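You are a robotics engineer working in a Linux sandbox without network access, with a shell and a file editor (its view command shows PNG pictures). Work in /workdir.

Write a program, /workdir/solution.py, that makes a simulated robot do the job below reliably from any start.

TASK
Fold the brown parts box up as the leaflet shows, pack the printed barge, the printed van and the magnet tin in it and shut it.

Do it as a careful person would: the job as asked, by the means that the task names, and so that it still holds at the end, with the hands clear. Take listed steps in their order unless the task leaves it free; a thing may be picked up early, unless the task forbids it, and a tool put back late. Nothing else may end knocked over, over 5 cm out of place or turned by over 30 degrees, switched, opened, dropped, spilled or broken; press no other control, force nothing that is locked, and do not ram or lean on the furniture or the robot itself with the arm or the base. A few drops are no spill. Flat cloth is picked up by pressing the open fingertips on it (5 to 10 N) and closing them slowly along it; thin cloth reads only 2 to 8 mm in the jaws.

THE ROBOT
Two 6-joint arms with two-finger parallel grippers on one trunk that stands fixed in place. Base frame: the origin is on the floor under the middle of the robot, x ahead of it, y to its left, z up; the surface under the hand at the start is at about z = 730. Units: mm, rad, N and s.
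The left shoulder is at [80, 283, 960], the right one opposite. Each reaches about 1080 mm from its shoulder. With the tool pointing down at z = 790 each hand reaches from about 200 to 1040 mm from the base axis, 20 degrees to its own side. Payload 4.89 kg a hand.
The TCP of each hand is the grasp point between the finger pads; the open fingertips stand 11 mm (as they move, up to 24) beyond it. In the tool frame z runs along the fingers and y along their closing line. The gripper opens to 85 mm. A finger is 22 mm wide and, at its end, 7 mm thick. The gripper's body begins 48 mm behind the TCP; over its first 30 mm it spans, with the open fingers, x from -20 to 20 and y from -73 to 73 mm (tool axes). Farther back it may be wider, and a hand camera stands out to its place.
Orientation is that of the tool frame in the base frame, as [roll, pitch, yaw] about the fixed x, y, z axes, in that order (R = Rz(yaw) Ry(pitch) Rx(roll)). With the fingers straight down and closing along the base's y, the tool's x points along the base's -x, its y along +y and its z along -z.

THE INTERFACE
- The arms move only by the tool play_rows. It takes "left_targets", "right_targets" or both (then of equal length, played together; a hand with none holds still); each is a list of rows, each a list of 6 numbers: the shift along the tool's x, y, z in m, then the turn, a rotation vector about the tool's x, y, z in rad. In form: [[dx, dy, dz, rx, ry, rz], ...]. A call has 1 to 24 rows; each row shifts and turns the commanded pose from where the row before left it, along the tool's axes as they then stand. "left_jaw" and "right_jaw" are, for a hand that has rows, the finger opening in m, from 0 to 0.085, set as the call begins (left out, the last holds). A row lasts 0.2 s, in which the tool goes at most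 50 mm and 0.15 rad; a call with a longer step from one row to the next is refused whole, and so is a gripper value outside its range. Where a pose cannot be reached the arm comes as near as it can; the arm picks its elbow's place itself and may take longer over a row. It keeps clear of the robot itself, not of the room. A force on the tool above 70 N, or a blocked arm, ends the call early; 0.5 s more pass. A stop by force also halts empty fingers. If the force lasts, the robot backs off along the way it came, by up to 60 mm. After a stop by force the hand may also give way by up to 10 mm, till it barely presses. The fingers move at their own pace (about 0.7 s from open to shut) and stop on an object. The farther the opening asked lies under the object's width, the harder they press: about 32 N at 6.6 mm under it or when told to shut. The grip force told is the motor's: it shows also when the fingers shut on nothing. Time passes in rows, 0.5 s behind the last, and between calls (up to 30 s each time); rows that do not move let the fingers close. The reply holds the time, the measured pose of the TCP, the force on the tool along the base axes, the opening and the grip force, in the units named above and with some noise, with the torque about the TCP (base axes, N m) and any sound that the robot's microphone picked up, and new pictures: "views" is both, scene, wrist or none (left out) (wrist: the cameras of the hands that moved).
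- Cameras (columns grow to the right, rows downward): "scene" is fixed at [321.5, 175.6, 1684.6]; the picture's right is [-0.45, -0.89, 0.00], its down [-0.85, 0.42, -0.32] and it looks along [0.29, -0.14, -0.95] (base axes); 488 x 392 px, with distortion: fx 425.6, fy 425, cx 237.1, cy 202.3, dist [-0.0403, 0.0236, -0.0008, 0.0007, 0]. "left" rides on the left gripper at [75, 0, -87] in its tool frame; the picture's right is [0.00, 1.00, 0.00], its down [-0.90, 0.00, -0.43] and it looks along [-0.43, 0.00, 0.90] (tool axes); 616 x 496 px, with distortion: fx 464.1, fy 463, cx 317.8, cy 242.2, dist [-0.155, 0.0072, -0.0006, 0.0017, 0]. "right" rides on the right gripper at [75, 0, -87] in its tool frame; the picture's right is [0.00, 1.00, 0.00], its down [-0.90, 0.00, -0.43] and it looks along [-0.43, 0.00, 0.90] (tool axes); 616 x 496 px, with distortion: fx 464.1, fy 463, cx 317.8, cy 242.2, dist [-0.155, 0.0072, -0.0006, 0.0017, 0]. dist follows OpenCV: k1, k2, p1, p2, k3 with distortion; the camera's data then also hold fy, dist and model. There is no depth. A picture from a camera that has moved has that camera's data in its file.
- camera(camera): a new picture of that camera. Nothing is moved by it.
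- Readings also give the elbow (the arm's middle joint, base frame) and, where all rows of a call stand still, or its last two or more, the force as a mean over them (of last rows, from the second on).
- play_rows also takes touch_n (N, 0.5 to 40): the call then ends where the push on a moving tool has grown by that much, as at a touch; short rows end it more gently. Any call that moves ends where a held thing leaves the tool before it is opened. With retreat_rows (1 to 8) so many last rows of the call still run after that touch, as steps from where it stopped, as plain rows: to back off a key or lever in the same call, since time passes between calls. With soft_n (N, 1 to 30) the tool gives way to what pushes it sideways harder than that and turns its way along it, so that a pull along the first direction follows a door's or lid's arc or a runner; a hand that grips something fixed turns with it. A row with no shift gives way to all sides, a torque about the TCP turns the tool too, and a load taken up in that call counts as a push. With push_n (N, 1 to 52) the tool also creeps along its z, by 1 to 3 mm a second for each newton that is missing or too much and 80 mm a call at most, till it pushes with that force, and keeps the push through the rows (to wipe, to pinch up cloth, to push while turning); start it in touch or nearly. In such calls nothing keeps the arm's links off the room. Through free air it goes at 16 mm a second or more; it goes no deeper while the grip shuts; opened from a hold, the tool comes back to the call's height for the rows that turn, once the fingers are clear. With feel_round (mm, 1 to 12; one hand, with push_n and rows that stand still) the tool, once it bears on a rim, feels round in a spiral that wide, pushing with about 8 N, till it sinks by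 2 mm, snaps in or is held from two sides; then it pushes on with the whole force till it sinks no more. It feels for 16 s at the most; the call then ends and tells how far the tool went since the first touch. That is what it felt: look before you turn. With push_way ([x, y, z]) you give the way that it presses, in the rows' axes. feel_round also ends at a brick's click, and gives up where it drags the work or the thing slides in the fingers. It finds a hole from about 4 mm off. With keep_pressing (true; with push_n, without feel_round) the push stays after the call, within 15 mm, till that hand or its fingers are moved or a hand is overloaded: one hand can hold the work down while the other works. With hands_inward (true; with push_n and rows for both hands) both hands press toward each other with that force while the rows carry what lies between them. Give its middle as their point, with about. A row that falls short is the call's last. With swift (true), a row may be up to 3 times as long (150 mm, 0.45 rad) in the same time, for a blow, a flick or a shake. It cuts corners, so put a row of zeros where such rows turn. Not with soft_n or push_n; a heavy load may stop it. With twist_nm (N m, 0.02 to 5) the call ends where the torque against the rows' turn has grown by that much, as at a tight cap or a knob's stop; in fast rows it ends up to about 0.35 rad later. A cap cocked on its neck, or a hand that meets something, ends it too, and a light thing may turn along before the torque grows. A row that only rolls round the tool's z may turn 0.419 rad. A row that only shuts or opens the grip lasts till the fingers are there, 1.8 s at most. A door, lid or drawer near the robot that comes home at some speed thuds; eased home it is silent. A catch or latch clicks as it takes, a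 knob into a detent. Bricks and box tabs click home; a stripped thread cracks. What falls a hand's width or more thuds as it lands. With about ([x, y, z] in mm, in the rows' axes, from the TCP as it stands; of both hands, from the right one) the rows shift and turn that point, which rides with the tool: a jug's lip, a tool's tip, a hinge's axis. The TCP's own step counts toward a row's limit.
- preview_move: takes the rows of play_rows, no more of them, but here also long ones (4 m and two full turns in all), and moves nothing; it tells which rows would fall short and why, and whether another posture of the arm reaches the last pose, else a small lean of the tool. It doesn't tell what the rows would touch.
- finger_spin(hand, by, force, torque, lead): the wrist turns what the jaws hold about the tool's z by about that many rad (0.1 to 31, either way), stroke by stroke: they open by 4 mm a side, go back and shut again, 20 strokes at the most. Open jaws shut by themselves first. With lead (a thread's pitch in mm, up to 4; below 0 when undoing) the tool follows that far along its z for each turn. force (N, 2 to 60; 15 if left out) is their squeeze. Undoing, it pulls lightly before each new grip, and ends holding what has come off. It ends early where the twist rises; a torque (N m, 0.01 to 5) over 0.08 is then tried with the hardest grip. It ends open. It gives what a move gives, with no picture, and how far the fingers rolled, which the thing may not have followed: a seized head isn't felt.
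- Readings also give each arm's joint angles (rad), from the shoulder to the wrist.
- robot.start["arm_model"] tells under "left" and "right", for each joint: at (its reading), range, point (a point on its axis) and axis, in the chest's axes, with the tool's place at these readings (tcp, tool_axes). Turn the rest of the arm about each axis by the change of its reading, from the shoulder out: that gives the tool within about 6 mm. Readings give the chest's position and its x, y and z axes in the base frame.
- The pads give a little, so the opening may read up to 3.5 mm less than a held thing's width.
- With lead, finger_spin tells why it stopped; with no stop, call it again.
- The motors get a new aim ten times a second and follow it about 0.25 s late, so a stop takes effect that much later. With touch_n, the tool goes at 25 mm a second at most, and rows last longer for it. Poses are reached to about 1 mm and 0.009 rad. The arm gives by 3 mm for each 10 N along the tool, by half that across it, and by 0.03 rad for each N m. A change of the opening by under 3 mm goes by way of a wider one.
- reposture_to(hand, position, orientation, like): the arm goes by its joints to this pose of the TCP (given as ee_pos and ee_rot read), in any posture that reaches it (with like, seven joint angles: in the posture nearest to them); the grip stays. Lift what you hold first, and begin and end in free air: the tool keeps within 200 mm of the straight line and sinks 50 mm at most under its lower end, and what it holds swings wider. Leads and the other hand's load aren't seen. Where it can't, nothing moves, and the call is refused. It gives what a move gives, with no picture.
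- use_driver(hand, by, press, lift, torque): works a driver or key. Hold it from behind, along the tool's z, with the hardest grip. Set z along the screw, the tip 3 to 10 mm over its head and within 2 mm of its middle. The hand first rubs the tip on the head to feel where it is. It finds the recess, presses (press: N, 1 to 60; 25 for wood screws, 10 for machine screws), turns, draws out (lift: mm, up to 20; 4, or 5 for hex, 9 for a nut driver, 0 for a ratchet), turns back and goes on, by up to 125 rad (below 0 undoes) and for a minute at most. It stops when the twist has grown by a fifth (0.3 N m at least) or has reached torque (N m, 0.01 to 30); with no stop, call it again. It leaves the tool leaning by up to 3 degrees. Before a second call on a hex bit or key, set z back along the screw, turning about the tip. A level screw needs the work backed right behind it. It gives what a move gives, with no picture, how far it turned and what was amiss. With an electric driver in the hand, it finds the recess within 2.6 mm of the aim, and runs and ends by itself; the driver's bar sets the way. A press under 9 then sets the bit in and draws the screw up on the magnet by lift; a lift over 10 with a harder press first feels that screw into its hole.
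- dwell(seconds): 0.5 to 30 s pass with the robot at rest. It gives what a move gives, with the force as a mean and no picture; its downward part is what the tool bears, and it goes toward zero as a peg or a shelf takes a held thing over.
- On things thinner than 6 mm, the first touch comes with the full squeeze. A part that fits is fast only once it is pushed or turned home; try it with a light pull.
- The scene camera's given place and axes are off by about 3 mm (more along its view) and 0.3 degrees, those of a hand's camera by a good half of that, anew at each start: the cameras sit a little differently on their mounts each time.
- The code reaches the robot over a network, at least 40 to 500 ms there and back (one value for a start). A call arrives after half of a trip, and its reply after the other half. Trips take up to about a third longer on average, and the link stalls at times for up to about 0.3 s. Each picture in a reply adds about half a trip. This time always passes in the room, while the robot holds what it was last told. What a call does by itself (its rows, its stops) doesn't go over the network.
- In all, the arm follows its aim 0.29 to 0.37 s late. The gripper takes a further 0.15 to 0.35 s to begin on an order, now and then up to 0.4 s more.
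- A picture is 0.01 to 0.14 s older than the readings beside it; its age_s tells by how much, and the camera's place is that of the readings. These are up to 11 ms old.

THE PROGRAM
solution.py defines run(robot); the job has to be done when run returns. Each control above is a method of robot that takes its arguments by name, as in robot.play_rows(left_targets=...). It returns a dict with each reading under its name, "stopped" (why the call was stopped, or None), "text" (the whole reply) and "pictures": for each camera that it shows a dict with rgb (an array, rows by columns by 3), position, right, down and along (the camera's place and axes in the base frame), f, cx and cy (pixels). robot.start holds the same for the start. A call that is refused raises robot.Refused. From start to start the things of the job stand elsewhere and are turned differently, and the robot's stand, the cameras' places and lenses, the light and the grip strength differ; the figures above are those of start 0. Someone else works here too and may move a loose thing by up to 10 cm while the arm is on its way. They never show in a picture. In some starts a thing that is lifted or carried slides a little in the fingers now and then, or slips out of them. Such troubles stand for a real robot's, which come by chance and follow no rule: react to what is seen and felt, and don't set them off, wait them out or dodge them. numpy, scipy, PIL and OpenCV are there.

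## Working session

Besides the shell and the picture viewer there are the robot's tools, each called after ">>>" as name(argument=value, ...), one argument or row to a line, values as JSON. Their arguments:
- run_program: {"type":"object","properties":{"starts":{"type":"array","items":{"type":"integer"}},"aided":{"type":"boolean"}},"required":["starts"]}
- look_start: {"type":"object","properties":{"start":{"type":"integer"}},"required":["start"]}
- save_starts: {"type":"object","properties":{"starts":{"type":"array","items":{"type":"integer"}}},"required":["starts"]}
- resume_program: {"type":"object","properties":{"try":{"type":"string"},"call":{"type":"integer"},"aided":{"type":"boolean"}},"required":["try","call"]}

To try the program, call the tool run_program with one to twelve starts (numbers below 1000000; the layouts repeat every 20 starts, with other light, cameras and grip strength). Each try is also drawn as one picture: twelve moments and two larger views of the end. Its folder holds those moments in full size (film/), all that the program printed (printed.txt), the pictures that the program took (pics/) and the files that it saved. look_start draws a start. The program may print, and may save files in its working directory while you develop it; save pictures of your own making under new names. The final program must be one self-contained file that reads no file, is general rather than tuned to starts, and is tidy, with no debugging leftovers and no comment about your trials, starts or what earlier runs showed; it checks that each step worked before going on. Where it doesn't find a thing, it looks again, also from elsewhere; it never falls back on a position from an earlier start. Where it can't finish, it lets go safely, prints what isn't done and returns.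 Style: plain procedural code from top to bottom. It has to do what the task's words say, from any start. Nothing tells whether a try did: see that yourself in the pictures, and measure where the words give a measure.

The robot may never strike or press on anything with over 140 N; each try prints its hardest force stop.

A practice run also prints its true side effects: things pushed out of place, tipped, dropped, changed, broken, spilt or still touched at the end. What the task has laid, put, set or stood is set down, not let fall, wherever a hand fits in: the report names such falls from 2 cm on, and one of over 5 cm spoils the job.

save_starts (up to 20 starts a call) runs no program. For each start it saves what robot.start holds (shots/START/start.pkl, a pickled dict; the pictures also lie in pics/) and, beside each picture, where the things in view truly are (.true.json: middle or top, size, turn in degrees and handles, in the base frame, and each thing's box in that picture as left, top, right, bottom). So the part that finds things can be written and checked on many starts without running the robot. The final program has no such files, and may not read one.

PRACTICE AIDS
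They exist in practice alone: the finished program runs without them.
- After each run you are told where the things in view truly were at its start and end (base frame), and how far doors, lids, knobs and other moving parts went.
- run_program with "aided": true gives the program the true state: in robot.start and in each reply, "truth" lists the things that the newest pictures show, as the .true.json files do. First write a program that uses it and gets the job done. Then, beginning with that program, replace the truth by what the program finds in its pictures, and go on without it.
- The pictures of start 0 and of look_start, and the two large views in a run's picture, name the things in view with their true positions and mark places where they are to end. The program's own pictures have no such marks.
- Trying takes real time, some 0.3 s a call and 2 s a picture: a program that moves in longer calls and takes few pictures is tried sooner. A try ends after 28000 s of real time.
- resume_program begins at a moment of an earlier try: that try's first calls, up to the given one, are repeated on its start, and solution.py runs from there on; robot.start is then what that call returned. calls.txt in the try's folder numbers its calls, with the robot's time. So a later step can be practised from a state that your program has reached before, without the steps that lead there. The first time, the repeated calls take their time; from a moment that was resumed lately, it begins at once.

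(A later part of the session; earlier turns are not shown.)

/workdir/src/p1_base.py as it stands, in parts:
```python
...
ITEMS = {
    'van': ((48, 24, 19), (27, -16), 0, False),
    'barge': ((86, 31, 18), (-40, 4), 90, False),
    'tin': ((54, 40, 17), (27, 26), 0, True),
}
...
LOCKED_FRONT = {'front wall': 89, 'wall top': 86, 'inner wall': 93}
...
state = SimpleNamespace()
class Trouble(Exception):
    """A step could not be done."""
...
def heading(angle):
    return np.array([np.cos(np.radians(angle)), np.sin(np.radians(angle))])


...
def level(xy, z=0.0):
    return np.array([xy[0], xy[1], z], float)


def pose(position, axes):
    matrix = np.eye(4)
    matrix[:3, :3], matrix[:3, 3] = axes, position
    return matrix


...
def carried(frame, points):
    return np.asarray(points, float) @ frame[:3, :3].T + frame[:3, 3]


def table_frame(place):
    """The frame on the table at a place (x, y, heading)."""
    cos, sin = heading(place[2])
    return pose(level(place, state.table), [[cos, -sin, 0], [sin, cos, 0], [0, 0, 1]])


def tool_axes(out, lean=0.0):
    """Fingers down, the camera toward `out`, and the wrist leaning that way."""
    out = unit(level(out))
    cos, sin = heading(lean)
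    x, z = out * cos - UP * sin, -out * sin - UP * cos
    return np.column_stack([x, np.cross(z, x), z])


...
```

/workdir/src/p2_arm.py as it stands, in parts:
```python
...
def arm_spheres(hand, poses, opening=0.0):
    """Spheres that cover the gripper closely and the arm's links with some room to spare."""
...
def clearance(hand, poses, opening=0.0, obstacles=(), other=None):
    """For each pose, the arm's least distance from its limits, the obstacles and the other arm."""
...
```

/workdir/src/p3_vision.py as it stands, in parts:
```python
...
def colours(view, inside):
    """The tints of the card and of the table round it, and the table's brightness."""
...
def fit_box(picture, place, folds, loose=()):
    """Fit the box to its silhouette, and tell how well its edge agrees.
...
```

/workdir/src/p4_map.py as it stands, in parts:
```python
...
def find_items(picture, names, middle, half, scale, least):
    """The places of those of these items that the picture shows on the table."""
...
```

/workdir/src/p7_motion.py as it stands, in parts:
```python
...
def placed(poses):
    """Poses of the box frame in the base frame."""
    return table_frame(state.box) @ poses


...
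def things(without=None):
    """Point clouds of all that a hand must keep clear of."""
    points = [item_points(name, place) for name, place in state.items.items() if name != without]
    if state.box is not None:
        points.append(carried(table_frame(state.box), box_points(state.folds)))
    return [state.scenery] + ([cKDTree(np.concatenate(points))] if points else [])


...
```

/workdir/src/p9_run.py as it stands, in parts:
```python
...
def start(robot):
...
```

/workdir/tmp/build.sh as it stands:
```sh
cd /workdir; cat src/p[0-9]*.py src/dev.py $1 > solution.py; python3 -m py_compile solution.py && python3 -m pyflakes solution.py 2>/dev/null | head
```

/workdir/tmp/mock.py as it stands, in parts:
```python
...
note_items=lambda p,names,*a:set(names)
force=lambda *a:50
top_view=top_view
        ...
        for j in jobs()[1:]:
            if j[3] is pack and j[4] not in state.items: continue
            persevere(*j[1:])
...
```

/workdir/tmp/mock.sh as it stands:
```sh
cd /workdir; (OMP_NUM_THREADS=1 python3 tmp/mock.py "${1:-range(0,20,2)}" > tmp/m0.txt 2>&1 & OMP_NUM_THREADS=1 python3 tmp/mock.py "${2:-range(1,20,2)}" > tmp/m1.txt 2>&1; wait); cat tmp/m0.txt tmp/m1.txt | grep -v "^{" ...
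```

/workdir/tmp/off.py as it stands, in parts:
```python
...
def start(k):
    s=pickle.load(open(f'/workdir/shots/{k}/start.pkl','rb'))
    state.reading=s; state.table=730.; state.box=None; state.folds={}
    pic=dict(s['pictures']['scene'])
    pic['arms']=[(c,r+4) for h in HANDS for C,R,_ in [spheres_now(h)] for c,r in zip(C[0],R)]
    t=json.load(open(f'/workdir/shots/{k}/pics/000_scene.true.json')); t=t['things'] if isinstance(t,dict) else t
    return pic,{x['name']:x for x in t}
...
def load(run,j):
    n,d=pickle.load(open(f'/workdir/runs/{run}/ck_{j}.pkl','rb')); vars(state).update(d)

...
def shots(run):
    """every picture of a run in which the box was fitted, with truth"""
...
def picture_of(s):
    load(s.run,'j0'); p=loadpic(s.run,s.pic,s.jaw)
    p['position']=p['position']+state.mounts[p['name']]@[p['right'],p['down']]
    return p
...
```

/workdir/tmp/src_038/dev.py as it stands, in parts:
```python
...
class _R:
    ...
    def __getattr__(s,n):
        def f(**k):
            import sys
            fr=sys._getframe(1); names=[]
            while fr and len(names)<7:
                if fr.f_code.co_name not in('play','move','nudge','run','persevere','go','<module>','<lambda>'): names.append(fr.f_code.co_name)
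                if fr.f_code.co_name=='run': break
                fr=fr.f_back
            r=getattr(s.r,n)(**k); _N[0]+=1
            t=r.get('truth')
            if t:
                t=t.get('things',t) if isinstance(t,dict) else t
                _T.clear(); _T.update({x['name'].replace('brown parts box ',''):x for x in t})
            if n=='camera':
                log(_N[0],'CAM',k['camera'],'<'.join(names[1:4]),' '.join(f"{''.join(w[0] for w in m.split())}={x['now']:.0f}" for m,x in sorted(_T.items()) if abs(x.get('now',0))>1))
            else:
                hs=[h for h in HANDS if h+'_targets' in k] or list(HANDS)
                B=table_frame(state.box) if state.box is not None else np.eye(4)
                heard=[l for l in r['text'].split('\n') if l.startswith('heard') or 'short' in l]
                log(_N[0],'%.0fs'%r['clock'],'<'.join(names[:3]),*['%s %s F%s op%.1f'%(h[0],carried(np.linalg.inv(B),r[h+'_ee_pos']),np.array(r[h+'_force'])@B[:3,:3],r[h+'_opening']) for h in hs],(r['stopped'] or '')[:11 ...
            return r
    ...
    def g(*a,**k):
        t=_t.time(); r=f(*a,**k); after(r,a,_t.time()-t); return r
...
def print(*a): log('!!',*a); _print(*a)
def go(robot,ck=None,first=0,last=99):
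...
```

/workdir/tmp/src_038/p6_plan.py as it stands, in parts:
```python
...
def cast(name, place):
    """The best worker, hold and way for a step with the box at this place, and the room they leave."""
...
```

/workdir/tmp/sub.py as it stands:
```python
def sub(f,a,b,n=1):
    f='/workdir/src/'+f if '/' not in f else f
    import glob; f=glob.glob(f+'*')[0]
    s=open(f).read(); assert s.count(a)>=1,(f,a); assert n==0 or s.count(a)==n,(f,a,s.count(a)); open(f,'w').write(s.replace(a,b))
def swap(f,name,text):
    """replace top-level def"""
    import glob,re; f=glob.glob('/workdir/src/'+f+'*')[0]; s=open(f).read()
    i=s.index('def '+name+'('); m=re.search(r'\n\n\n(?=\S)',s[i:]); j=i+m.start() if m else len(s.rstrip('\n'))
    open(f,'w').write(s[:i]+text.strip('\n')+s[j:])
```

```bash
cd /workdir && grep -n "def push_tab\|def confirm\|def climb\|def move_box\|def box_way\|state.unsure" src/p*.py | cut -c1-110; sh tmp/build.sh dev/all.py; cat dev/all.py
```

```text
src/p3_vision.py:123:def climb(score, values, strides, toll):
src/p7_motion.py:73:def box_way(direction):
src/p7_motion.py:235:def move_box(place):
src/p7_motion.py:246:    loose = loose or state.unsure
src/p7_motion.py:272:def confirm(creases, focus=(0, 40), slack=15):
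src/p8_steps.py:279:def push_tab(hand, way):
src/p9_run.py:10:    state.packed, state.unsure = set(), []
src/p9_run.py:45:    state.unsure = []
src/p9_run.py:55:            state.unsure = creases
TRIES=3
def run(robot): go(robot)
```

```bash
cd /workdir && sed -i "s/^force=lambda \*a:50/force=lambda *a:13/; s/j\[3\] is pack and j\[4\] not in state.items/j[3] is pack and j[-1] not in state.items/" tmp/mock.py && cat > tmp/t6.py <<'E'
exec(open('/workdir/tmp/off.py').read())
NOM={'right side': 91, 'right front ear': 89, 'right back ear': 88, 'left side': 91, 'left front ear': 89, 'left back ear': 88, 'front wall': 89, 'wall top': 86, 'inner wall': 93, 'right wing': 96, 'left wing': 96, 'flap': 51, 'lid': 27, 'back wall': 47}
def pic(s):
    p=picture_of(s)
    if s.cam!='scene': p['arms']=[(c,r-1) for c,r in (p['arms'][5:13] if s.jaw>60 else p['arms'])]
    return p
def scores(p,names):
    out={}
    for n in names:
        lo,hi=0,1.3
        for _ in range(5):
            m=(lo+hi)/2
            f=find_items(p,[n],state.box,150,1.0,m)
            if f: lo=m; keep=f[n]
            else: hi=m
        out[n]='%.2f %s'%(lo,carried(np.linalg.inv(table_frame(state.box)),level(keep,730))[:2] if lo else '')
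    return out
for run,calls in (('038_start3',(345,359,367)),('038_start16',(335,347)),('036_start2',(309,323))):
    for s in shots(run):
        if s.call in calls:
            p=pic(s); f=fit_box(p,s.true,NOM); state.box,state.folds=f.place,f.folds; state.colours[p['name']]=f.colour
            print(run,s.call,scores(p,ITEMS))
F={k:NOM[k] for k in list(NOM)[:9]}
for s in shots('038_start4'):
    if s.job==3 and s.call>170:
        p=pic(s); f=fit_box(p,s.true+(3,3,1),F,list(LOCKED_FRONT)); g=fit_box(p,s.true+(3,3,1),F,['front wall'])
        print(s.call,s.cam,s.who[-8:],'%.2f'%f.agreement,f.place-s.true,[round(f.folds[n]) for n in LOCKED_FRONT],'| %.2f'%g.agreement,g.place-s.true,round(g.folds['front wall']))
E
python3 tmp/t6.py
```

```text
038_start3 345 {'van': '0.89 [ 30.6 -13. ]', 'barge': '0.28 [146.9  29.9]', 'tin': '0.00 '}
038_start3 359 {'van': '0.89 [ 31.5 -12.7]', 'barge': '0.89 [-39.6   8.6]', 'tin': '0.00 '}
038_start3 367 {'van': '0.93 [ 30.5 -13.2]', 'barge': '0.93 [-39.5   8.7]', 'tin': '0.00 '}
038_start16 335 {'van': '0.89 [ 27.9 -19.5]', 'barge': '0.93 [-40.5   5.2]', 'tin': '0.00 '}
038_start16 347 {'van': '0.89 [ 27.8 -19.6]', 'barge': '0.81 [-42.5   4.4]', 'tin': '0.73 [21.5 30.2]'}
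036_start2 309 {'van': '0.93 [ 27.7 -15.5]', 'barge': '0.93 [-42.7   4.8]', 'tin': '0.00 '}
036_start2 323 {'van': '0.93 [ 27.6 -15.7]', 'barge': '0.85 [-43.8   4.2]', 'tin': '0.89 [25.8 27.6]'}
172 scene ok_again 0.81 [-0.4 -0.7  0.1] [53, 18, 93] | 0.81 [-0.4 -0.7  0.1] 49
174 right <inspect 0.88 [-2.6 -1.6  0.6] [57, 86, 93] | 0.88 [-2.6 -1.6  0.6] 57
181 right <inspect 0.87 [-3.3 -2.3  1. ] [57, 86, 93] | 0.87 [-3.3 -2.3  1. ] 57
192 scene ok_again 0.82 [-0.7 -1.3  0.1] [48, 86, 93] | 0.82 [-0.7 -1.3  0.1] 48
194 right <inspect 0.87 [-3.2 -2.9  0.7] [57, 86, 93] | 0.87 [-3.2 -2.9  0.7] 57
```

```bash
cd /workdir && cat > tmp/t6.py <<'E'
exec(open('/workdir/tmp/off.py').read())
load('038_start15','j2'); state.packed=set(); state.folds={k:90 for k in state.folds}
r=cast('front',state.box); print(r.room,r.worker,r.way,state.box)
other=arm_spheres(r.holder,placed(r.hold)[None]); out=-90; focus=(0,-100)
K=list(product((230,170,120),(0,35,70,-35),(0,30,-30,60,-60)))
V=placed(np.array([pose(level(focus+f*heading(out),h),tool_axes(heading(out+t))) for h,f,t in K]))
print(clearance(r.worker,V,0,things(),other).reshape(3,4,5).round())
print(clearance(r.worker,V,0,things()).reshape(3,4,5).round()[0])
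E
python3 tmp/t6.py; time sh tmp/mock.sh
```

```text
4.409997653906089 left -1 [ 410.3 -187.9  302.4]
[[[  3.   3.   3.   3.   3.]
  [-25. -25. -25. -25. -25.]
  [-50. -50. -50. -50. -50.]
  [ 16.  16.  16.  11.  16.]]

 [[ 12.  12.  12.  12.  12.]
  [  8.   8.   8.   8.   8.]
  [-21. -21. -21. -21. -21.]
  [ 18.  19.  17.  19.  19.]]

 [[ 26.  26.  26.  26.  26.]
  [ 31.  31.  31.  31.  31.]
  [  7.   7.   7.   7.   7.]
  [ 21.  21.  21.  21.  21.]]]
[[92. 92. 92. 89. 92.]
 [92. 92. 92. 78. 92.]
 [92. 92. 92. 67. 92.]
 [92. 92. 92. 92. 92.]]
0 ok 969s 318 calls ['barge[-105.  -90.]', 'slide[ 0.  0. 20.]'] {} 12s
1 ok 886s 295 calls ['slide[-75. -45.   0.]'] {} 4s
2 ok 929s 304 calls ['slide[-75.  75. -60.]'] {} 17s
3 ok 975s 320 calls ['slide[-60. -75.   0.]', 'slide[-15. 105.  40.]'] {} 11s
4 ok 930s 305 calls ['slide[45. 60.  0.]', 'slide[-75. -45.   0.]'] {} 5s
5 ok 936s 304 calls ['slide[-60.   0.   0.]'] {} 4s
6 ok 872s 292 calls [] {'withdraw<end': (-14, 'r reach spin138 at [775.  48. 909.] tin'), 'travel<look_from': (-12, 'r reach spin133 at [697.  24. 975.] tin')} 3s
7 ok 929s 308 calls ['slide[30. 15. 20.]', 'slide[-30.   0.   0.]'] {} 27s
8 ok 906s 299 calls ['slide[15. 15.  0.]', 'slide[-60. -30.   0.]'] {} 4s
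9 ok 939s 309 calls ['slide[-75. -15.   0.]', 'slide[15. 30.  0.]'] {} 5s
10 ok 939s 307 calls ['slide[ 15. -90.   0.]'] {} 7s
11 ok 973s 316 calls ['slide[-15. -15.   0.]', 'slide[-60. -15.   0.]', 'tin[-30.   0.]'] {} 3s
12 ok 921s 303 calls ['slide[  0. -15.   0.]', 'slide[-75. -30.   0.]'] {} 4s
13 ok 969s 320 calls ['slide[ 30. -60.   0.]', 'tin[ 30. -60.]', 'slide[-60.   0.  20.]'] {} 4s
14 ok 973s 320 calls ['slide[-15. -15.   0.]', 'slide[-105.  -30.   20.]', 'van[-90. -30.]'] {} 6s
15 ok 1040s 337 calls ['slide[ 90. 105.  20.]', 'barge[ 150. -330.]', 'slide[ -45. -135.    0.]'] {} 37s
16 ok 1000s 331 calls ['slide[15. 60. 40.]', 'barge[-75. -60.]', 'slide[-45. -15.   0.]', 'van[-15. -15.]'] {'withdraw<end': (-11, 'r reach spin146 at [714. 113. 909.] barge'), 'travel<look_from': (-10, 'r reach spin140 at [638.  74. 981.] barge')} 50s
17 ok 977s 322 calls ['slide[30. 45. 20.]', 'van[ 30. -45.]', 'slide[-30. -30.   0.]'] {'withdraw<end': (-7, 'r reach spin137 at [720. 113. 909.] van'), 'travel<look_from': (-6, 'r reach spin132 at [637.  91. 984.] van')} 34s
18 ok 961s 317 calls ['slide[  0. 105.  40.]', 'tin[-75.   0.]'] {} 6s
19 ok 986s 320 calls ['slide[-75.  15.   0.]', 'barge[ 465. -210.]'] {} 20s
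real	2m28.366s
user	4m12.327s
sys	0m0.832s
```

```bash
cd /workdir && cat > dev/all.py <<'E'
TRIES=4
_C={}
def _inject(name,nth,caller=None):
    f=globals()[name]
    def g(*a,**k):
        import sys
        fr=sys._getframe(1)
        while fr.f_code.co_name=='g': fr=fr.f_back
        if caller in(None,fr.f_code.co_name):
            key=(name,nth,caller); _C[key]=_C.get(key,0)+1
            if _C[key]==nth: raise Trouble('INJECTED '+str(key))
        return f(*a,**k)
    globals()[name]=g
INJ=__INJ__
def run(robot):
    t=robot.start.get('truth'); t=t.get('things',t) if isinstance(t,dict) else t
    c=[x['centre'] for x in t or [] if x['name']=='brown parts box']
    for xy,L in INJ:
        if c and np.hypot(c[0][0]-xy[0],c[0][1]-xy[1])<3:
            for i in L: _inject(*i)
    go(robot)
E
cp dev/all.py dev/all_t.py; cat > tmp/inj.py <<'E'
import json,sys
I=eval(sys.argv[1]); out=[]
for k,L in I.items():
    t=json.load(open(f'/workdir/shots/{k}/pics/000_scene.true.json')); t=t['things'] if isinstance(t,dict) else t
    out.append(([x['centre'][:2] for x in t if x['name']=='brown parts box'][0],L))
open('/workdir/dev/all.py','w').write(open('/workdir/dev/all_t.py').read().replace('__INJ__',repr(out))); print(out)
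E
python3 tmp/inj.py "{1:[('pinch_tab',1),('peek',1,'shut_lid')],19:[('pinch_tab',1),('fold_over',1),('peek',3,'raise_back_wall')],18:[('fold_over',3),('peek',2,'shut_lid')]}"; sh tmp/build.sh dev/all.py
```

```text
[([558.0, -9.0], [('pinch_tab', 1), ('peek', 1, 'shut_lid')]), ([726.0, 23.0], [('pinch_tab', 1), ('fold_over', 1), ('peek', 3, 'raise_back_wall')]), ([600.0, 47.0], [('fold_over', 3), ('peek', 2, 'shut_lid')])]
```

>>> run_program(
  starts=[25,26,28,30,31,32,33,37,4,21,39,38],
  aided=true,
)

```text
start 25: the program ran to its end; ended at 1028 s after 350 calls; force stops 0; side effects: none; picture: runs/039_start25/film.png
truly, at the start (base frame, mm): brown parts box middle [593.0, 63.0, 731.0], turned -80.0 degrees; printed barge middle [465.0, 215.0, 739.0], turned -133.0 degrees; brown parts box inside top [594.0, 64.0, 733.0], turned -80.0 degrees; printed van middle [744.0, -90.0, 739.0], turned 139.0 degrees; magnet tin middle [872.0, -106.0, 738.0], turned 98.0 degrees; brown parts box right side middle [610.0, -39.0, 731.0], turned to 0.0 degrees (shut 90.0, open 0.0); brown parts box left back ear middle [658.0, 180.0, 731.0], turned to 0.0 degrees (shut 90.0, open 0.0); brown parts box right front ear middle [524.0, -54.0, 731.0], turned to -0.0 degrees (shut 90.0, open 0.0); parts box leaflet middle [856.0, 361.0, 863.0], turned -48.0 degrees; brown parts box left lid wing middle [741.0, 183.0, 731.0], turned to 0.0 degrees (shut 90.0, open 0.0); brown parts box left side middle [576.0, 166.0, 731.0], turned to 0.0 degrees (shut 90.0, open 0.0); brown parts box right back ear middle [692.0, -25.0, 731.0], turned to 0.0 degrees (shut 90.0, open 0.0); brown parts box back wall middle [676.0, 77.0, 731.0], turned to -0.0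 degrees (shut 90.0, open 0.0); brown parts box lid middle [754.0, 90.0, 731.0], turned to -0.0 degrees (shut 90.0, open 0.0); brown parts box left front ear middle [490.0, 152.0, 731.0], turned to -0.0 degrees (shut 90.0, open 0.0); brown parts box right lid wing middle [772.0, -2.0, 731.0], turned to 0.0 degrees (shut 90.0, open 0.0)
truly, at the end (base frame, mm): brown parts box middle [538.0, 82.0, 731.0], turned -80.0 degrees; brown parts box inside top [539.0, 83.0, 733.0], turned -80.0 degrees
truly, parts that move: brown parts box right side turns from 90 (shut) to 0 (open) degrees: 0 at the start, 0 to 154 on the way, 90.7 at the end; brown parts box left back ear turns from 90 (shut) to 0 (open) degrees: 0 at the start, -43.3 to 164.5 on the way, 89.4 at the end; brown parts box right front ear turns from 90 (shut) to 0 (open) degrees: -0 at the start, -56.8 to 164.5 on the way, 89.6 at the end; brown parts box left lid wing turns from 90 (shut) to 0 (open) degrees: 0 at the start, 0 to 168.2 on the way, 96.3 at the end; brown parts box left side turns from 90 (shut) to 0 (open) degrees: 0 at the start, 0 to 150.3 on the way, 89.7 at the end; brown parts box right back ear turns from 90 (shut) to 0 (open) degrees: 0 at the start, -56.7 to 161 on the way, 89.4 at the end; brown parts box back wall turns from 90 (shut) to 0 (open) degrees: -0 at the start, -0.3 to 90.6 on the way, 87.2 at the end; brown parts box lid turns from 90 (shut) to 0 (open) degrees: -0 at the start, -0.2 to 92.8 on the way, 92.8 at the end

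start 26: the program ran to its end; ended at 1067 s after 358 calls; force stops 0; side effects: none; picture: runs/039_start26/film.png
truly, at the start (base frame, mm): brown parts box middle [600.0, -71.0, 731.0], turned -22.0 degrees; printed barge middle [479.0, 138.0, 739.0], turned 132.0 degrees; brown parts box inside top [601.0, -69.0, 733.0], turned -22.0 degrees; printed van middle [800.0, -114.0, 739.0], turned -150.0 degrees; magnet tin middle [759.0, -343.0, 738.0], turned -76.0 degrees; brown parts box left lid wing middle [576.0, 118.0, 731.0], turned to 0.0 degrees (shut 90.0, open 0.0); brown parts box left back ear middle [536.0, 46.0, 731.0], turned to 0.0 degrees (shut 90.0, open 0.0); brown parts box lid middle [662.0, 80.0, 731.0], turned to -0.0 degrees (shut 90.0, open 0.0); brown parts box lid flap middle [690.0, 149.0, 731.0], turned to 0.0 degrees (shut 90.0, open 0.0); brown parts box back wall middle [632.0, 7.0, 731.0], turned to -0.0 degrees (shut 90.0, open 0.0); brown parts box left side middle [504.0, -31.0, 731.0], turned to 0.0 degrees (shut 90.0, open 0.0); brown parts box inner wall middle [549.0, -196.0, 731.0], turned to 0.0 degrees (shut 90.0, open 0.0); brown parts box wall top middle [559.0, -173.0, 731.0], turned to -0.0 degrees (shut 90.0, open 0.0); brown parts box front wall middle [568.0, -149.0, 731.0], turned to -0.0 degrees (shut 90.0, open 0.0); brown parts box right lid wing middle [749.0, 48.0, 731.0], turned to 0.0 degrees (shut 90.0, open 0.0); parts box leaflet middle [860.0, 228.0, 863.0], turned -46.0 degrees
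truly, at the end (base frame, mm): brown parts box middle [619.0, -156.0, 731.0], turned -18.0 degrees; brown parts box inside top [620.0, -155.0, 733.0], turned -18.0 degrees
truly, parts that move: brown parts box left lid wing turns from 90 (shut) to 0 (open) degrees: 0 at the start, 0 to 167.5 on the way, 96.1 at the end; brown parts box left back ear turns from 90 (shut) to 0 (open) degrees: 0 at the start, -53.8 to 168.4 on the way, 89.4 at the end; brown parts box lid turns from 90 (shut) to 0 (open) degrees: -0 at the start, -0.3 to 91.3 on the way, 91.3 at the end; brown parts box lid flap turns from 90 (shut) to 0 (open) degrees: 0 at the start, 0 to 111.8 on the way, 87.9 at the end; brown parts box back wall turns from 90 (shut) to 0 (open) degrees: -0 at the start, -1.5 to 90.6 on the way, 87.1 at the end; brown parts box left side turns from 90 (shut) to 0 (open) degrees: 0 at the start, 0 to 153.1 on the way, 91.3 at the end; brown parts box inner wall turns from 90 (shut) to 0 (open) degrees: 0 at the start, 0 to 137.1 on the way, 86.8 at the end; brown parts box wall top turns from 90 (shut) to 0 (open) degrees: -0 at the start, -0 to 95.1 on the way, 92.3 at the end
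pack: the van slipped out of the fingers

start 28: the program ran to its end; ended at 1342 s after 429 calls; force stops 0; side effects: none; picture: runs/039_start28/film.png
truly, at the start (base frame, mm): brown parts box middle [626.0, -57.0, 731.0], turned -31.0 degrees; printed barge middle [440.0, 83.0, 739.0], turned -97.0 degrees; brown parts box inside top [627.0, -55.0, 733.0], turned -31.0 degrees; printed van middle [789.0, -259.0, 739.0], turned -179.0 degrees; magnet tin middle [808.0, -132.0, 738.0], turned -107.0 degrees; brown parts box right front ear middle [671.0, -185.0, 731.0], turned to -0.0 degrees (shut 90.0, open 0.0); brown parts box left lid wing middle [631.0, 133.0, 731.0], turned to 0.0 degrees (shut 90.0, open 0.0); brown parts box left back ear middle [580.0, 68.0, 731.0], turned to 0.0 degrees (shut 90.0, open 0.0); brown parts box inner wall middle [557.0, -173.0, 731.0], turned to 0.0 degrees (shut 90.0, open 0.0); brown parts box wall top middle [570.0, -151.0, 731.0], turned to -0.0 degrees (shut 90.0, open 0.0); brown parts box left side middle [537.0, -3.0, 731.0], turned to 0.0 degrees (shut 90.0, open 0.0); brown parts box front wall middle [583.0, -129.0, 731.0], turned to -0.0 degrees (shut 90.0, open 0.0); brown parts box lid middle [710.0, 83.0, 731.0], turned to -0.0 degrees (shut 90.0, open 0.0); brown parts box back wall middle [670.0, 15.0, 731.0], turned to -0.0 degrees (shut 90.0, open 0.0); brown parts box right side middle [716.0, -110.0, 731.0], turned to 0.0 degrees (shut 90.0, open 0.0); brown parts box lid flap middle [749.0, 147.0, 731.0], turned to 0.0 degrees (shut 90.0, open 0.0)
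truly, at the end (base frame, mm): brown parts box middle [539.0, -26.0, 731.0], turned -33.0 degrees; brown parts box inside top [540.0, -24.0, 733.0], turned -33.0 degrees
truly, parts that move: brown parts box right front ear turns from 90 (shut) to 0 (open) degrees: -0 at the start, -43 to 160.8 on the way, 89.6 at the end; brown parts box left lid wing turns from 90 (shut) to 0 (open) degrees: 0 at the start, 0 to 167.4 on the way, 96.1 at the end; brown parts box left back ear turns from 90 (shut) to 0 (open) degrees: 0 at the start, -59 to 165.4 on the way, 89.4 at the end; brown parts box inner wall turns from 90 (shut) to 0 (open) degrees: 0 at the start, 0 to 99.5 on the way, 85.4 at the end; brown parts box wall top turns from 90 (shut) to 0 (open) degrees: -0 at the start, -0 to 97.9 on the way, 93.7 at the end; brown parts box left side turns from 90 (shut) to 0 (open) degrees: 0 at the start, 0 to 154.6 on the way, 89.8 at the end; brown parts box front wall turns from 90 (shut) to 0 (open) degrees: -0 at the start, -0 to 91.6 on the way, 89.4 at the end; brown parts box lid turns from 90 (shut) to 0 (open) degrees: -0 at the start, -0.4 to 94.4 on the way, 94.4 at the end
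fold_front: the jaws do not go over the front wall
fold_front: the jaws do not go over the front wall

start 30: the program ran to its end; ended at 1123 s after 348 calls; force stops 0; side effects: none; picture: runs/039_start30/film.png
truly, at the start (base frame, mm): brown parts box middle [593.0, 105.0, 731.0], turned 13.0 degrees; printed barge middle [396.0, 168.0, 739.0], turned -114.0 degrees; brown parts box inside top [593.0, 106.0, 733.0], turned 13.0 degrees; printed van middle [754.0, -138.0, 739.0], turned 134.0 degrees; magnet tin middle [766.0, -24.0, 738.0], turned 137.0 degrees; brown parts box inner wall middle [624.0, -28.0, 731.0], turned to 0.0 degrees (shut 90.0, open 0.0); brown parts box wall top middle [619.0, -3.0, 731.0], turned to -0.0 degrees (shut 90.0, open 0.0); brown parts box front wall middle [613.0, 22.0, 731.0], turned to -0.0 degrees (shut 90.0, open 0.0); brown parts box left front ear middle [512.0, -4.0, 731.0], turned to -0.0 degrees (shut 90.0, open 0.0); brown parts box right front ear middle [715.0, 44.0, 731.0], turned to -0.0 degrees (shut 90.0, open 0.0); brown parts box right lid wing middle [647.0, 287.0, 731.0], turned to 0.0 degrees (shut 90.0, open 0.0); parts box leaflet middle [857.0, 328.0, 863.0], turned -49.0 degrees; brown parts box lid middle [556.0, 264.0, 731.0], turned to -0.0 degrees (shut 90.0, open 0.0); brown parts box right back ear middle [676.0, 210.0, 731.0], turned to 0.0 degrees (shut 90.0, open 0.0); brown parts box lid flap middle [539.0, 336.0, 731.0], turned to 0.0 degrees (shut 90.0, open 0.0); brown parts box back wall middle [574.0, 187.0, 731.0], turned to -0.0 degrees (shut 90.0, open 0.0)
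truly, at the end (base frame, mm): brown parts box middle [619.0, 23.0, 731.0], turned 10.0 degrees; brown parts box inside top [618.0, 25.0, 733.0], turned 10.0 degrees
truly, parts that move: brown parts box inner wall turns from 90 (shut) to 0 (open) degrees: 0 at the start, 0 to 139.1 on the way, 86.9 at the end; brown parts box wall top turns from 90 (shut) to 0 (open) degrees: -0 at the start, -0 to 95.2 on the way, 92.2 at the end; brown parts box front wall turns from 90 (shut) to 0 (open) degrees: -0 at the start, -0.1 to 90.8 on the way, 89.4 at the end; brown parts box left front ear turns from 90 (shut) to 0 (open) degrees: -0 at the start, -54 to 165.1 on the way, 89.6 at the end; brown parts box right front ear turns from 90 (shut) to 0 (open) degrees: -0 at the start, -49 to 163.8 on the way, 89.6 at the end; brown parts box right lid wing turns from 90 (shut) to 0 (open) degrees: 0 at the start, 0 to 168.8 on the way, 97.1 at the end; brown parts box lid turns from 90 (shut) to 0 (open) degrees: -0 at the start, -0.3 to 90.6 on the way, 90.6 at the end; brown parts box right back ear turns from 90 (shut) to 0 (open) degrees: 0 at the start, -48.9 to 161.8 on the way, 89.4 at the end

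start 31: the program ran to its end; ended at 1246 s after 399 calls; force stops 0; side effects: none; picture: runs/039_start31/film.png
truly, at the start (base frame, mm): brown parts box middle [629.0, 71.0, 731.0], turned -70.0 degrees; printed barge middle [549.0, 279.0, 739.0], turned -166.0 degrees; brown parts box inside top [631.0, 72.0, 733.0], turned -70.0 degrees; printed van middle [761.0, -141.0, 739.0], turned 179.0 degrees; magnet tin middle [927.0, -118.0, 738.0], turned -22.0 degrees; brown parts box left back ear middle [673.0, 197.0, 731.0], turned to 0.0 degrees (shut 90.0, open 0.0); brown parts box left side middle [594.0, 169.0, 731.0], turned to 0.0 degrees (shut 90.0, open 0.0); brown parts box left lid wing middle [754.0, 215.0, 731.0], turned to 0.0 degrees (shut 90.0, open 0.0); brown parts box back wall middle [709.0, 100.0, 731.0], turned to -0.0 degrees (shut 90.0, open 0.0); parts box leaflet middle [919.0, 303.0, 863.0], turned -47.0 degrees; brown parts box right front ear middle [583.0, -56.0, 731.0], turned to -0.0 degrees (shut 90.0, open 0.0); brown parts box left front ear middle [513.0, 140.0, 731.0], turned to -0.0 degrees (shut 90.0, open 0.0); brown parts box lid middle [783.0, 126.0, 731.0], turned to -0.0 degrees (shut 90.0, open 0.0); brown parts box lid flap middle [853.0, 152.0, 731.0], turned to 0.0 degrees (shut 90.0, open 0.0); brown parts box right side middle [665.0, -27.0, 731.0], turned to 0.0 degrees (shut 90.0, open 0.0); brown parts box inner wall middle [502.0, 26.0, 731.0], turned to 0.0 degrees (shut 90.0, open 0.0)
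truly, at the end (base frame, mm): brown parts box middle [539.0, 48.0, 731.0], turned -73.0 degrees; brown parts box inside top [540.0, 48.0, 733.0], turned -73.0 degrees
truly, parts that move: brown parts box left back ear turns from 90 (shut) to 0 (open) degrees: 0 at the start, -51.8 to 159.6 on the way, 89.4 at the end; brown parts box left side turns from 90 (shut) to 0 (open) degrees: 0 at the start, 0 to 152.5 on the way, 90.4 at the end; brown parts box left lid wing turns from 90 (shut) to 0 (open) degrees: 0 at the start, 0 to 167.4 on the way, 96 at the end; brown parts box back wall turns from 90 (shut) to 0 (open) degrees: -0 at the start, -0.2 to 90.6 on the way, 87.3 at the end; brown parts box right front ear turns from 90 (shut) to 0 (open) degrees: -0 at the start, -63.4 to 160.4 on the way, 89.6 at the end; brown parts box left front ear turns from 90 (shut) to 0 (open) degrees: -0 at the start, -51.8 to 167.4 on the way, 89.6 at the end; brown parts box lid turns from 90 (shut) to 0 (open) degrees: -0 at the start, -0.3 to 93.7 on the way, 93.7 at the end; brown parts box lid flap turns from 90 (shut) to 0 (open) degrees: 0 at the start, 0 to 110.7 on the way, 85.9 at the end
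fold_front: the inner wall jams
pack: the fingers missed the van

start 32: the program ran to its end; ended at 1019 s after 336 calls; force stops 0; side effects: none; picture: runs/039_start32/film.png
truly, at the start (base frame, mm): brown parts box middle [596.0, -115.0, 731.0], turned -58.0 degrees; printed barge middle [523.0, 88.0, 739.0], turned -174.0 degrees; brown parts box inside top [597.0, -114.0, 733.0], turned -58.0 degrees; printed van middle [730.0, -356.0, 739.0], turned -114.0 degrees; magnet tin middle [819.0, -185.0, 738.0], turned 2.0 degrees; brown parts box left back ear middle [611.0, 17.0, 731.0], turned to 0.0 degrees (shut 90.0, open 0.0); brown parts box left lid wing middle [687.0, 52.0, 731.0], turned to 0.0 degrees (shut 90.0, open 0.0); brown parts box left side middle [541.0, -27.0, 731.0], turned to 0.0 degrees (shut 90.0, open 0.0); brown parts box back wall middle [667.0, -70.0, 731.0], turned to -0.0 degrees (shut 90.0, open 0.0); brown parts box right front ear middle [578.0, -249.0, 731.0], turned to -0.0 degrees (shut 90.0, open 0.0); brown parts box lid middle [734.0, -28.0, 731.0], turned to -0.0 degrees (shut 90.0, open 0.0); parts box leaflet middle [868.0, 148.0, 863.0], turned -46.0 degrees; brown parts box left front ear middle [467.0, -73.0, 731.0], turned to -0.0 degrees (shut 90.0, open 0.0); brown parts box right side middle [651.0, -203.0, 731.0], turned to 0.0 degrees (shut 90.0, open 0.0); brown parts box lid flap middle [797.0, 11.0, 731.0], turned to 0.0 degrees (shut 90.0, open 0.0); brown parts box inner wall middle [481.0, -187.0, 731.0], turned to 0.0 degrees (shut 90.0, open 0.0)
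truly, at the end (base frame, mm): brown parts box middle [525.0, -168.0, 731.0], turned -58.0 degrees; brown parts box inside top [527.0, -167.0, 733.0], turned -58.0 degrees
truly, parts that move: brown parts box left back ear turns from 90 (shut) to 0 (open) degrees: 0 at the start, -67.3 to 162.5 on the way, 89.4 at the end; brown parts box left lid wing turns from 90 (shut) to 0 (open) degrees: 0 at the start, 0 to 168 on the way, 96.6 at the end; brown parts box left side turns from 90 (shut) to 0 (open) degrees: 0 at the start, 0 to 157.2 on the way, 91.4 at the end; brown parts box back wall turns from 90 (shut) to 0 (open) degrees: -0 at the start, -0.3 to 90.5 on the way, 87.2 at the end; brown parts box right front ear turns from 90 (shut) to 0 (open) degrees: -0 at the start, -42.8 to 160.3 on the way, 89.6 at the end; brown parts box lid turns from 90 (shut) to 0 (open) degrees: -0 at the start, -0.2 to 93.3 on the way, 93.3 at the end; brown parts box left front ear turns from 90 (shut) to 0 (open) degrees: -0 at the start, -67.3 to 164.6 on the way, 89.6 at the end; brown parts box right side turns from 90 (shut) to 0 (open) degrees: 0 at the start, 0 to 150.1 on the way, 90.3 at the end

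start 33: the program ran to its end; ended at 1097 s after 350 calls; force stops 0; side effects: none; picture: runs/039_start33/film.png
truly, at the start (base frame, mm): brown parts box middle [403.0, 25.0, 731.0], turned -79.0 degrees; printed barge middle [413.0, 232.0, 739.0], turned -52.0 degrees; brown parts box inside top [404.0, 25.0, 733.0], turned -79.0 degrees; printed van middle [350.0, -232.0, 739.0], turned -60.0 degrees; magnet tin middle [505.0, -166.0, 738.0], turned -91.0 degrees; vat film leaflet middle [814.0, -420.0, 863.0], turned -90.0 degrees; yellow tray middle [455.0, -425.0, 742.0], turned -90.0 degrees; thumb nut middle [483.0, -589.0, 832.0], turned -90.0 degrees; brown parts box right back ear middle [504.0, -62.0, 731.0], turned to 0.0 degrees (shut 90.0, open 0.0); parts box leaflet middle [803.0, 69.0, 863.0], turned -88.0 degrees; brown parts box left lid wing middle [548.0, 148.0, 731.0], turned to 0.0 degrees (shut 90.0, open 0.0); vat frame middle [483.0, -675.0, 809.0], turned -90.0 degrees; brown parts box right lid wing middle [583.0, -36.0, 731.0], turned to 0.0 degrees (shut 90.0, open 0.0); new film middle [473.0, -675.0, 800.0], turned -90.0 degrees; small printer middle [505.0, -675.0, 837.0], turned -90.0 degrees; brown parts box right side middle [422.0, -78.0, 731.0], turned to 0.0 degrees (shut 90.0, open 0.0)
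truly, at the end (base frame, mm): brown parts box middle [366.0, -24.0, 731.0], turned -63.0 degrees; brown parts box inside top [368.0, -24.0, 733.0], turned -63.0 degrees; thumb nut middle [483.0, -589.0, 832.0], turned -90.0 degrees; yellow tray middle [455.0, -425.0, 742.0], turned -90.0 degrees; vat frame middle [483.0, -675.0, 809.0], turned -90.0 degrees; new film middle [473.0, -675.0, 800.0], turned -90.0 degrees; small printer middle [505.0, -675.0, 837.0], turned -90.0 degrees
truly, parts that move: brown parts box right back ear turns from 90 (shut) to 0 (open) degrees: 0 at the start, -51.2 to 164.6 on the way, 89.4 at the end; brown parts box left lid wing turns from 90 (shut) to 0 (open) degrees: 0 at the start, 0 to 168.7 on the way, 97 at the end; brown parts box right lid wing turns from 90 (shut) to 0 (open) degrees: 0 at the start, 0 to 167 on the way, 96 at the end; brown parts box right side turns from 90 (shut) to 0 (open) degrees: 0 at the start, 0 to 152.4 on the way, 90.7 at the end; brown parts box right front ear turns from 90 (shut) to 0 (open) degrees: -0 at the start, -51.2 to 164.6 on the way, 89.6 at the end; brown parts box back wall turns from 90 (shut) to 0 (open) degrees: -0 at the start, -1.1 to 90.6 on the way, 87.2 at the end; brown parts box lid turns from 90 (shut) to 0 (open) degrees: -0 at the start, -0.3 to 92.5 on the way, 92.5 at the end; brown parts box left back ear turns from 90 (shut) to 0 (open) degrees: 0 at the start, -65.1 to 162.8 on the way, 89.4 at the end

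start 37: the program ran to its end; ended at 1398 s after 418 calls; force stops 0; side effects: none; picture: runs/039_start37/film.png
truly, at the start (base frame, mm): brown parts box middle [555.0, -34.0, 731.0], turned -37.0 degrees; printed barge middle [416.0, 135.0, 739.0], turned -168.0 degrees; brown parts box inside top [556.0, -32.0, 733.0], turned -37.0 degrees; printed van middle [740.0, -65.0, 739.0], turned -167.0 degrees; magnet tin middle [818.0, 21.0, 738.0], turned -101.0 degrees; parts box leaflet middle [873.0, 267.0, 863.0], turned -48.0 degrees; brown parts box right front ear middle [585.0, -166.0, 731.0], turned to -0.0 degrees (shut 90.0, open 0.0); brown parts box right side middle [638.0, -97.0, 731.0], turned to 0.0 degrees (shut 90.0, open 0.0); brown parts box lid flap middle [700.0, 155.0, 731.0], turned to 0.0 degrees (shut 90.0, open 0.0); brown parts box left lid wing middle [582.0, 155.0, 731.0], turned to 0.0 degrees (shut 90.0, open 0.0); brown parts box right back ear middle [689.0, -30.0, 731.0], turned to 0.0 degrees (shut 90.0, open 0.0); brown parts box lid middle [654.0, 96.0, 731.0], turned to -0.0 degrees (shut 90.0, open 0.0); brown parts box front wall middle [504.0, -101.0, 731.0], turned to -0.0 degrees (shut 90.0, open 0.0); brown parts box wall top middle [489.0, -121.0, 731.0], turned to -0.0 degrees (shut 90.0, open 0.0); brown parts box inner wall middle [473.0, -142.0, 731.0], turned to -0.0 degrees (shut 90.0, open 0.0); brown parts box right lid wing middle [730.0, 41.0, 731.0], turned to 0.0 degrees (shut 90.0, open 0.0)
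truly, at the end (base frame, mm): brown parts box middle [514.0, -10.0, 731.0], turned -30.0 degrees; brown parts box inside top [514.0, -9.0, 733.0], turned -30.0 degrees
truly, parts that move: brown parts box right front ear turns from 90 (shut) to 0 (open) degrees: -0 at the start, -52.9 to 163.2 on the way, 89.6 at the end; brown parts box right side turns from 90 (shut) to 0 (open) degrees: 0 at the start, 0 to 152.9 on the way, 90.3 at the end; brown parts box lid flap turns from 90 (shut) to 0 (open) degrees: 0 at the start, 0 to 108 on the way, 86.1 at the end; brown parts box left lid wing turns from 90 (shut) to 0 (open) degrees: 0 at the start, 0 to 166.8 on the way, 96.2 at the end; brown parts box right back ear turns from 90 (shut) to 0 (open) degrees: 0 at the start, -52.9 to 162.2 on the way, 89.4 at the end; brown parts box lid turns from 90 (shut) to 0 (open) degrees: -0 at the start, -0.4 to 93.4 on the way, 93.4 at the end; brown parts box front wall turns from 90 (shut) to 0 (open) degrees: -0 at the start, -0 to 90.6 on the way, 89.4 at the end; brown parts box wall top turns from 90 (shut) to 0 (open) degrees: -0 at the start, -0 to 98.5 on the way, 93.6 at the end
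fold_front: the inner wall jams

start 4: the program ran to its end; ended at 1095 s after 369 calls; force stops 0; side effects: none; picture: runs/039_start4/film.png
truly, at the start (base frame, mm): brown parts box middle [579.0, -155.0, 731.0], turned -36.0 degrees; printed barge middle [545.0, 154.0, 739.0], turned -21.0 degrees; brown parts box inside top [580.0, -153.0, 733.0], turned -36.0 degrees; printed van middle [738.0, -257.0, 739.0], turned -53.0 degrees; magnet tin middle [832.0, -190.0, 738.0], turned 49.0 degrees; brown parts box left lid wing middle [601.0, 34.0, 731.0], turned to 0.0 degrees (shut 90.0, open 0.0); brown parts box lid flap middle [719.0, 38.0, 731.0], turned to 0.0 degrees (shut 90.0, open 0.0); brown parts box lid middle [675.0, -23.0, 731.0], turned to -0.0 degrees (shut 90.0, open 0.0); brown parts box left back ear middle [544.0, -26.0, 731.0], turned to 0.0 degrees (shut 90.0, open 0.0); brown parts box back wall middle [629.0, -87.0, 731.0], turned to -0.0 degrees (shut 90.0, open 0.0); parts box leaflet middle [892.0, 181.0, 863.0], turned -42.0 degrees; brown parts box right lid wing middle [752.0, -76.0, 731.0], turned to 0.0 degrees (shut 90.0, open 0.0); brown parts box right front ear middle [612.0, -286.0, 731.0], turned to -0.0 degrees (shut 90.0, open 0.0); brown parts box left side middle [495.0, -94.0, 731.0], turned to 0.0 degrees (shut 90.0, open 0.0); brown parts box inner wall middle [499.0, -265.0, 731.0], turned to -0.0 degrees (shut 90.0, open 0.0); brown parts box right back ear middle [712.0, -148.0, 731.0], turned to 0.0 degrees (shut 90.0, open 0.0)
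truly, at the end (base frame, mm): brown parts box middle [580.0, -165.0, 731.0], turned -33.0 degrees; brown parts box inside top [581.0, -164.0, 733.0], turned -33.0 degrees
truly, parts that move: brown parts box left lid wing turns from 90 (shut) to 0 (open) degrees: 0 at the start, 0 to 169.6 on the way, 97.1 at the end; brown parts box lid flap turns from 90 (shut) to 0 (open) degrees: 0 at the start, 0 to 109.9 on the way, 87.2 at the end; brown parts box lid turns from 90 (shut) to 0 (open) degrees: -0 at the start, -0.2 to 92.1 on the way, 92.1 at the end; brown parts box left back ear turns from 90 (shut) to 0 (open) degrees: 0 at the start, -50.2 to 164.3 on the way, 89.4 at the end; brown parts box back wall turns from 90 (shut) to 0 (open) degrees: -0 at the start, -1.2 to 90.6 on the way, 87.1 at the end; brown parts box right lid wing turns from 90 (shut) to 0 (open) degrees: 0 at the start, 0 to 168.5 on the way, 96.4 at the end; brown parts box right front ear turns from 90 (shut) to 0 (open) degrees: -0 at the start, -58.5 to 160.8 on the way, 89.6 at the end; brown parts box left side turns from 90 (shut) to 0 (open) degrees: 0 at the start, 0 to 152.1 on the way, 90.3 at the end
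pack: the barge slipped out of the fingers

start 21: the program ran to its end; ended at 701 s after 213 calls; force stops 3, the hardest at 79 N; side effects: none; picture: runs/039_start21/film.png
truly, at the start (base frame, mm): brown parts box middle [558.0, -9.0, 731.0], turned -46.0 degrees; printed barge middle [360.0, 94.0, 739.0], turned 172.0 degrees; brown parts box inside top [559.0, -7.0, 733.0], turned -46.0 degrees; printed van middle [674.0, -198.0, 739.0], turned -97.0 degrees; magnet tin middle [844.0, -260.0, 738.0], turned -115.0 degrees; brown parts box right front ear middle [568.0, -144.0, 731.0], turned to -0.0 degrees (shut 90.0, open 0.0); brown parts box left back ear middle [546.0, 124.0, 731.0], turned to 0.0 degrees (shut 90.0, open 0.0); brown parts box left lid wing middle [613.0, 174.0, 731.0], turned to 0.0 degrees (shut 90.0, open 0.0); brown parts box left side middle [486.0, 66.0, 731.0], turned to 0.0 degrees (shut 90.0, open 0.0); brown parts box back wall middle [619.0, 50.0, 731.0], turned to -0.0 degrees (shut 90.0, open 0.0); brown parts box lid middle [676.0, 105.0, 731.0], turned to -0.0 degrees (shut 90.0, open 0.0); brown parts box inner wall middle [460.0, -103.0, 731.0], turned to 0.0 degrees (shut 90.0, open 0.0); brown parts box right side middle [630.0, -83.0, 731.0], turned to 0.0 degrees (shut 90.0, open 0.0); brown parts box wall top middle [479.0, -85.0, 731.0], turned to -0.0 degrees (shut 90.0, open 0.0); brown parts box lid flap middle [729.0, 157.0, 731.0], turned to 0.0 degrees (shut 90.0, open 0.0); brown parts box left front ear middle [423.0, 6.0, 731.0], turned to -0.0 degrees (shut 90.0, open 0.0)
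truly, at the end (base frame, mm): brown parts box middle [600.0, -23.0, 731.0], turned -24.0 degrees; printed barge middle [360.0, 94.0, 739.0], turned 172.0 degrees; brown parts box inside top [601.0, -21.0, 733.0], turned -24.0 degrees; printed van middle [674.0, -198.0, 739.0], turned -97.0 degrees; magnet tin middle [844.0, -260.0, 738.0], turned -115.0 degrees; brown parts box left back ear middle [573.0, 53.0, 754.0], turned to 90.3 degrees (shut 90.0, open 0.0); brown parts box inner wall middle [573.0, -85.0, 783.0], turned to 61.8 degrees (shut 90.0, open 0.0); brown parts box left side middle [526.0, 10.0, 754.0], turned to 89.3 degrees (shut 90.0, open 0.0); brown parts box wall top middle [564.0, -104.0, 771.0], turned to 42.2 degrees (shut 90.0, open 0.0); brown parts box right front ear middle [624.0, -99.0, 754.0], turned to 87.8 degrees (shut 90.0, open 0.0); brown parts box back wall middle [635.0, 54.0, 732.0], turned to 0.0 degrees (shut 90.0, open 0.0); brown parts box left front ear middle [528.0, -54.0, 754.0], turned to 91.0 degrees (shut 90.0, open 0.0); brown parts box front wall middle [570.0, -92.0, 750.0], turned to 53.1 degrees (shut 90.0, open 0.0); brown parts box right back ear middle [676.0, 10.0, 754.0], turned to 83.9 degrees (shut 90.0, open 0.0); brown parts box right side middle [675.0, -56.0, 754.0], turned to 90.5 degrees (shut 90.0, open 0.0); brown parts box lid middle [667.0, 126.0, 732.0], turned to -0.1 degrees (shut 90.0, open 0.0)
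truly, parts that move: brown parts box right front ear turns from 90 (shut) to 0 (open) degrees: -0 at the start, -60.3 to 160.3 on the way, 87.8 at the end; brown parts box left back ear turns from 90 (shut) to 0 (open) degrees: 0 at the start, -48.5 to 168.4 on the way, 90.3 at the end; brown parts box left lid wing turns from 90 (shut) to 0 (open) degrees: 0 at the start, 0 to 0.1 on the way, 0.1 at the end; brown parts box left side turns from 90 (shut) to 0 (open) degrees: 0 at the start, 0 to 151.6 on the way, 89.3 at the end; brown parts box back wall turns from 90 (shut) to 0 (open) degrees: -0 at the start, -0 to 2.3 on the way, 0 at the end; brown parts box lid turns from 90 (shut) to 0 (open) degrees: -0 at the start, -0.2 to -0 on the way, -0.1 at the end; brown parts box inner wall turns from 90 (shut) to 0 (open) degrees: 0 at the start, 0 to 136.5 on the way, 61.8 at the end; brown parts box right side turns from 90 (shut) to 0 (open) degrees: 0 at the start, 0 to 155 on the way, 90.5 at the end
fold_front: INJECTED ('pinch_tab', 1, None)
fold_front: stopped in row 10 (right hand): the force on the tool passed its limit at 76 N (the readings are from after the stop); the commanded pose is now the measured one
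fold_front: stopped in row 7 (right hand): the force on the tool passed its limit at 76 N (the readings are from after the stop); the commanded pose is now the measured one
fold_front: stopped in row 7 (right hand): the force on the tool passed its limit at 79 N (the readings are from after the stop); the commanded pose is now the measured one
and: poses + poses[-1:] * rest}, stride, **options)
  File "solution.py", line 831, in play
    raise Trouble(stopped)
<run_path>.Trouble: stopped in row 7 (right hand): the force on the tool passed its limit at 79 N (the readings are from after the stop); the commanded pose is now the measured one

start 39: the program ran to its end; ended at 545 s after 151 calls; force stops 0; side effects: order barge on the floor; order barge was dropped, not set down; picture: runs/039_start39/film.png
truly, at the start (base frame, mm): brown parts box middle [726.0, 23.0, 731.0], turned 53.0 degrees; printed barge middle [433.0, 63.0, 739.0], turned -16.0 degrees; brown parts box inside top [725.0, 24.0, 733.0], turned 53.0 degrees; printed van middle [821.0, -201.0, 739.0], turned -77.0 degrees; magnet tin middle [701.0, -188.0, 738.0], turned 65.0 degrees; brown parts box right lid wing middle [649.0, 197.0, 731.0], turned to 0.0 degrees (shut 90.0, open 0.0); parts box leaflet middle [880.0, 278.0, 863.0], turned -42.0 degrees; brown parts box right back ear middle [721.0, 157.0, 731.0], turned to 0.0 degrees (shut 90.0, open 0.0); brown parts box lid middle [595.0, 120.0, 731.0], turned to -0.0 degrees (shut 90.0, open 0.0); brown parts box lid flap middle [535.0, 165.0, 731.0], turned to 0.0 degrees (shut 90.0, open 0.0); brown parts box back wall middle [659.0, 73.0, 731.0], turned to -0.0 degrees (shut 90.0, open 0.0); brown parts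 box right side middle [788.0, 107.0, 731.0], turned to 0.0 degrees (shut 90.0, open 0.0); brown parts box left lid wing middle [537.0, 47.0, 731.0], turned to 0.0 degrees (shut 90.0, open 0.0); brown parts box right front ear middle [858.0, 55.0, 731.0], turned to -0.0 degrees (shut 90.0, open 0.0); brown parts box left back ear middle [597.0, -11.0, 731.0], turned to 0.0 degrees (shut 90.0, open 0.0); brown parts box front wall middle [794.0, -27.0, 731.0], turned to -0.0 degrees (shut 90.0, open 0.0)
truly, at the end (base frame, mm): brown parts box middle [664.0, 31.0, 731.0], turned 52.0 degrees; brown parts box inside top [663.0, 32.0, 733.0], turned 52.0 degrees; printed van middle [821.0, -201.0, 739.0], turned -77.0 degrees; magnet tin middle [701.0, -188.0, 738.0], turned 65.0 degrees; parts box leaflet middle [880.0, 278.0, 863.0], turned -42.0 degrees; brown parts box right back ear middle [660.0, 162.0, 743.0], turned to 0.1 degrees (shut 90.0, open 0.0); brown parts box right lid wing middle [591.0, 207.0, 732.0], turned to 0.1 degrees (shut 90.0, open 0.0); brown parts box right side middle [726.0, 111.0, 743.0], turned to 30.3 degrees (shut 90.0, open 0.0); brown parts box lid middle [535.0, 132.0, 732.0], turned to -0.0 degrees (shut 90.0, open 0.0); brown parts box back wall middle [598.0, 83.0, 732.0], turned to 0.0 degrees (shut 90.0, open 0.0); brown parts box lid flap middle [477.0, 178.0, 732.0], turned to -0.0 degrees (shut 90.0, open 0.0); brown parts box right front ear middle [795.0, 57.0, 743.0], turned to 0.0 degrees (shut 90.0, open 0.0)
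truly, parts that move: brown parts box right lid wing turns from 90 (shut) to 0 (open) degrees: 0 at the start, 0 to 0.1 on the way, 0.1 at the end; brown parts box right back ear turns from 90 (shut) to 0 (open) degrees: 0 at the start, 0 to 0.1 on the way, 0.1 at the end; brown parts box lid turns from 90 (shut) to 0 (open) degrees: -0 at the start, -0 to -0 on the way, -0 at the end; brown parts box lid flap turns from 90 (shut) to 0 (open) degrees: 0 at the start, 0 to 0 on the way, -0 at the end; brown parts box back wall turns from 90 (shut) to 0 (open) degrees: -0 at the start, -0 to 0.1 on the way, 0 at the end; brown parts box right side turns from 90 (shut) to 0 (open) degrees: 0 at the start, 0 to 63.3 on the way, 30.3 at the end; brown parts box left lid wing turns from 90 (shut) to 0 (open) degrees: 0 at the start, 0 to 0.1 on the way, 0.1 at the end; brown parts box right front ear turns from 90 (shut) to 0 (open) degrees: -0 at the start, -0 to -0 on the way, 0 at the end
fold_side: INJECTED ('fold_over', 1, None)
fold_side: the barge cannot be found
fold_side: the barge cannot be found
fold_side: the barge cannot be found
e for name in ITEMS if name not in state.packed], scene)
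    ~~~~~~~~~~~~^^^^^^^^^^^^^^^^^^^^^^^^^^^^^^^^^^^^^^^^^^^^^^^^^^^^^^^^^^^^^
  File "solution.py", line 1166, in locate_items
    raise Trouble(f'the {" and the ".join(missing)} cannot be found')
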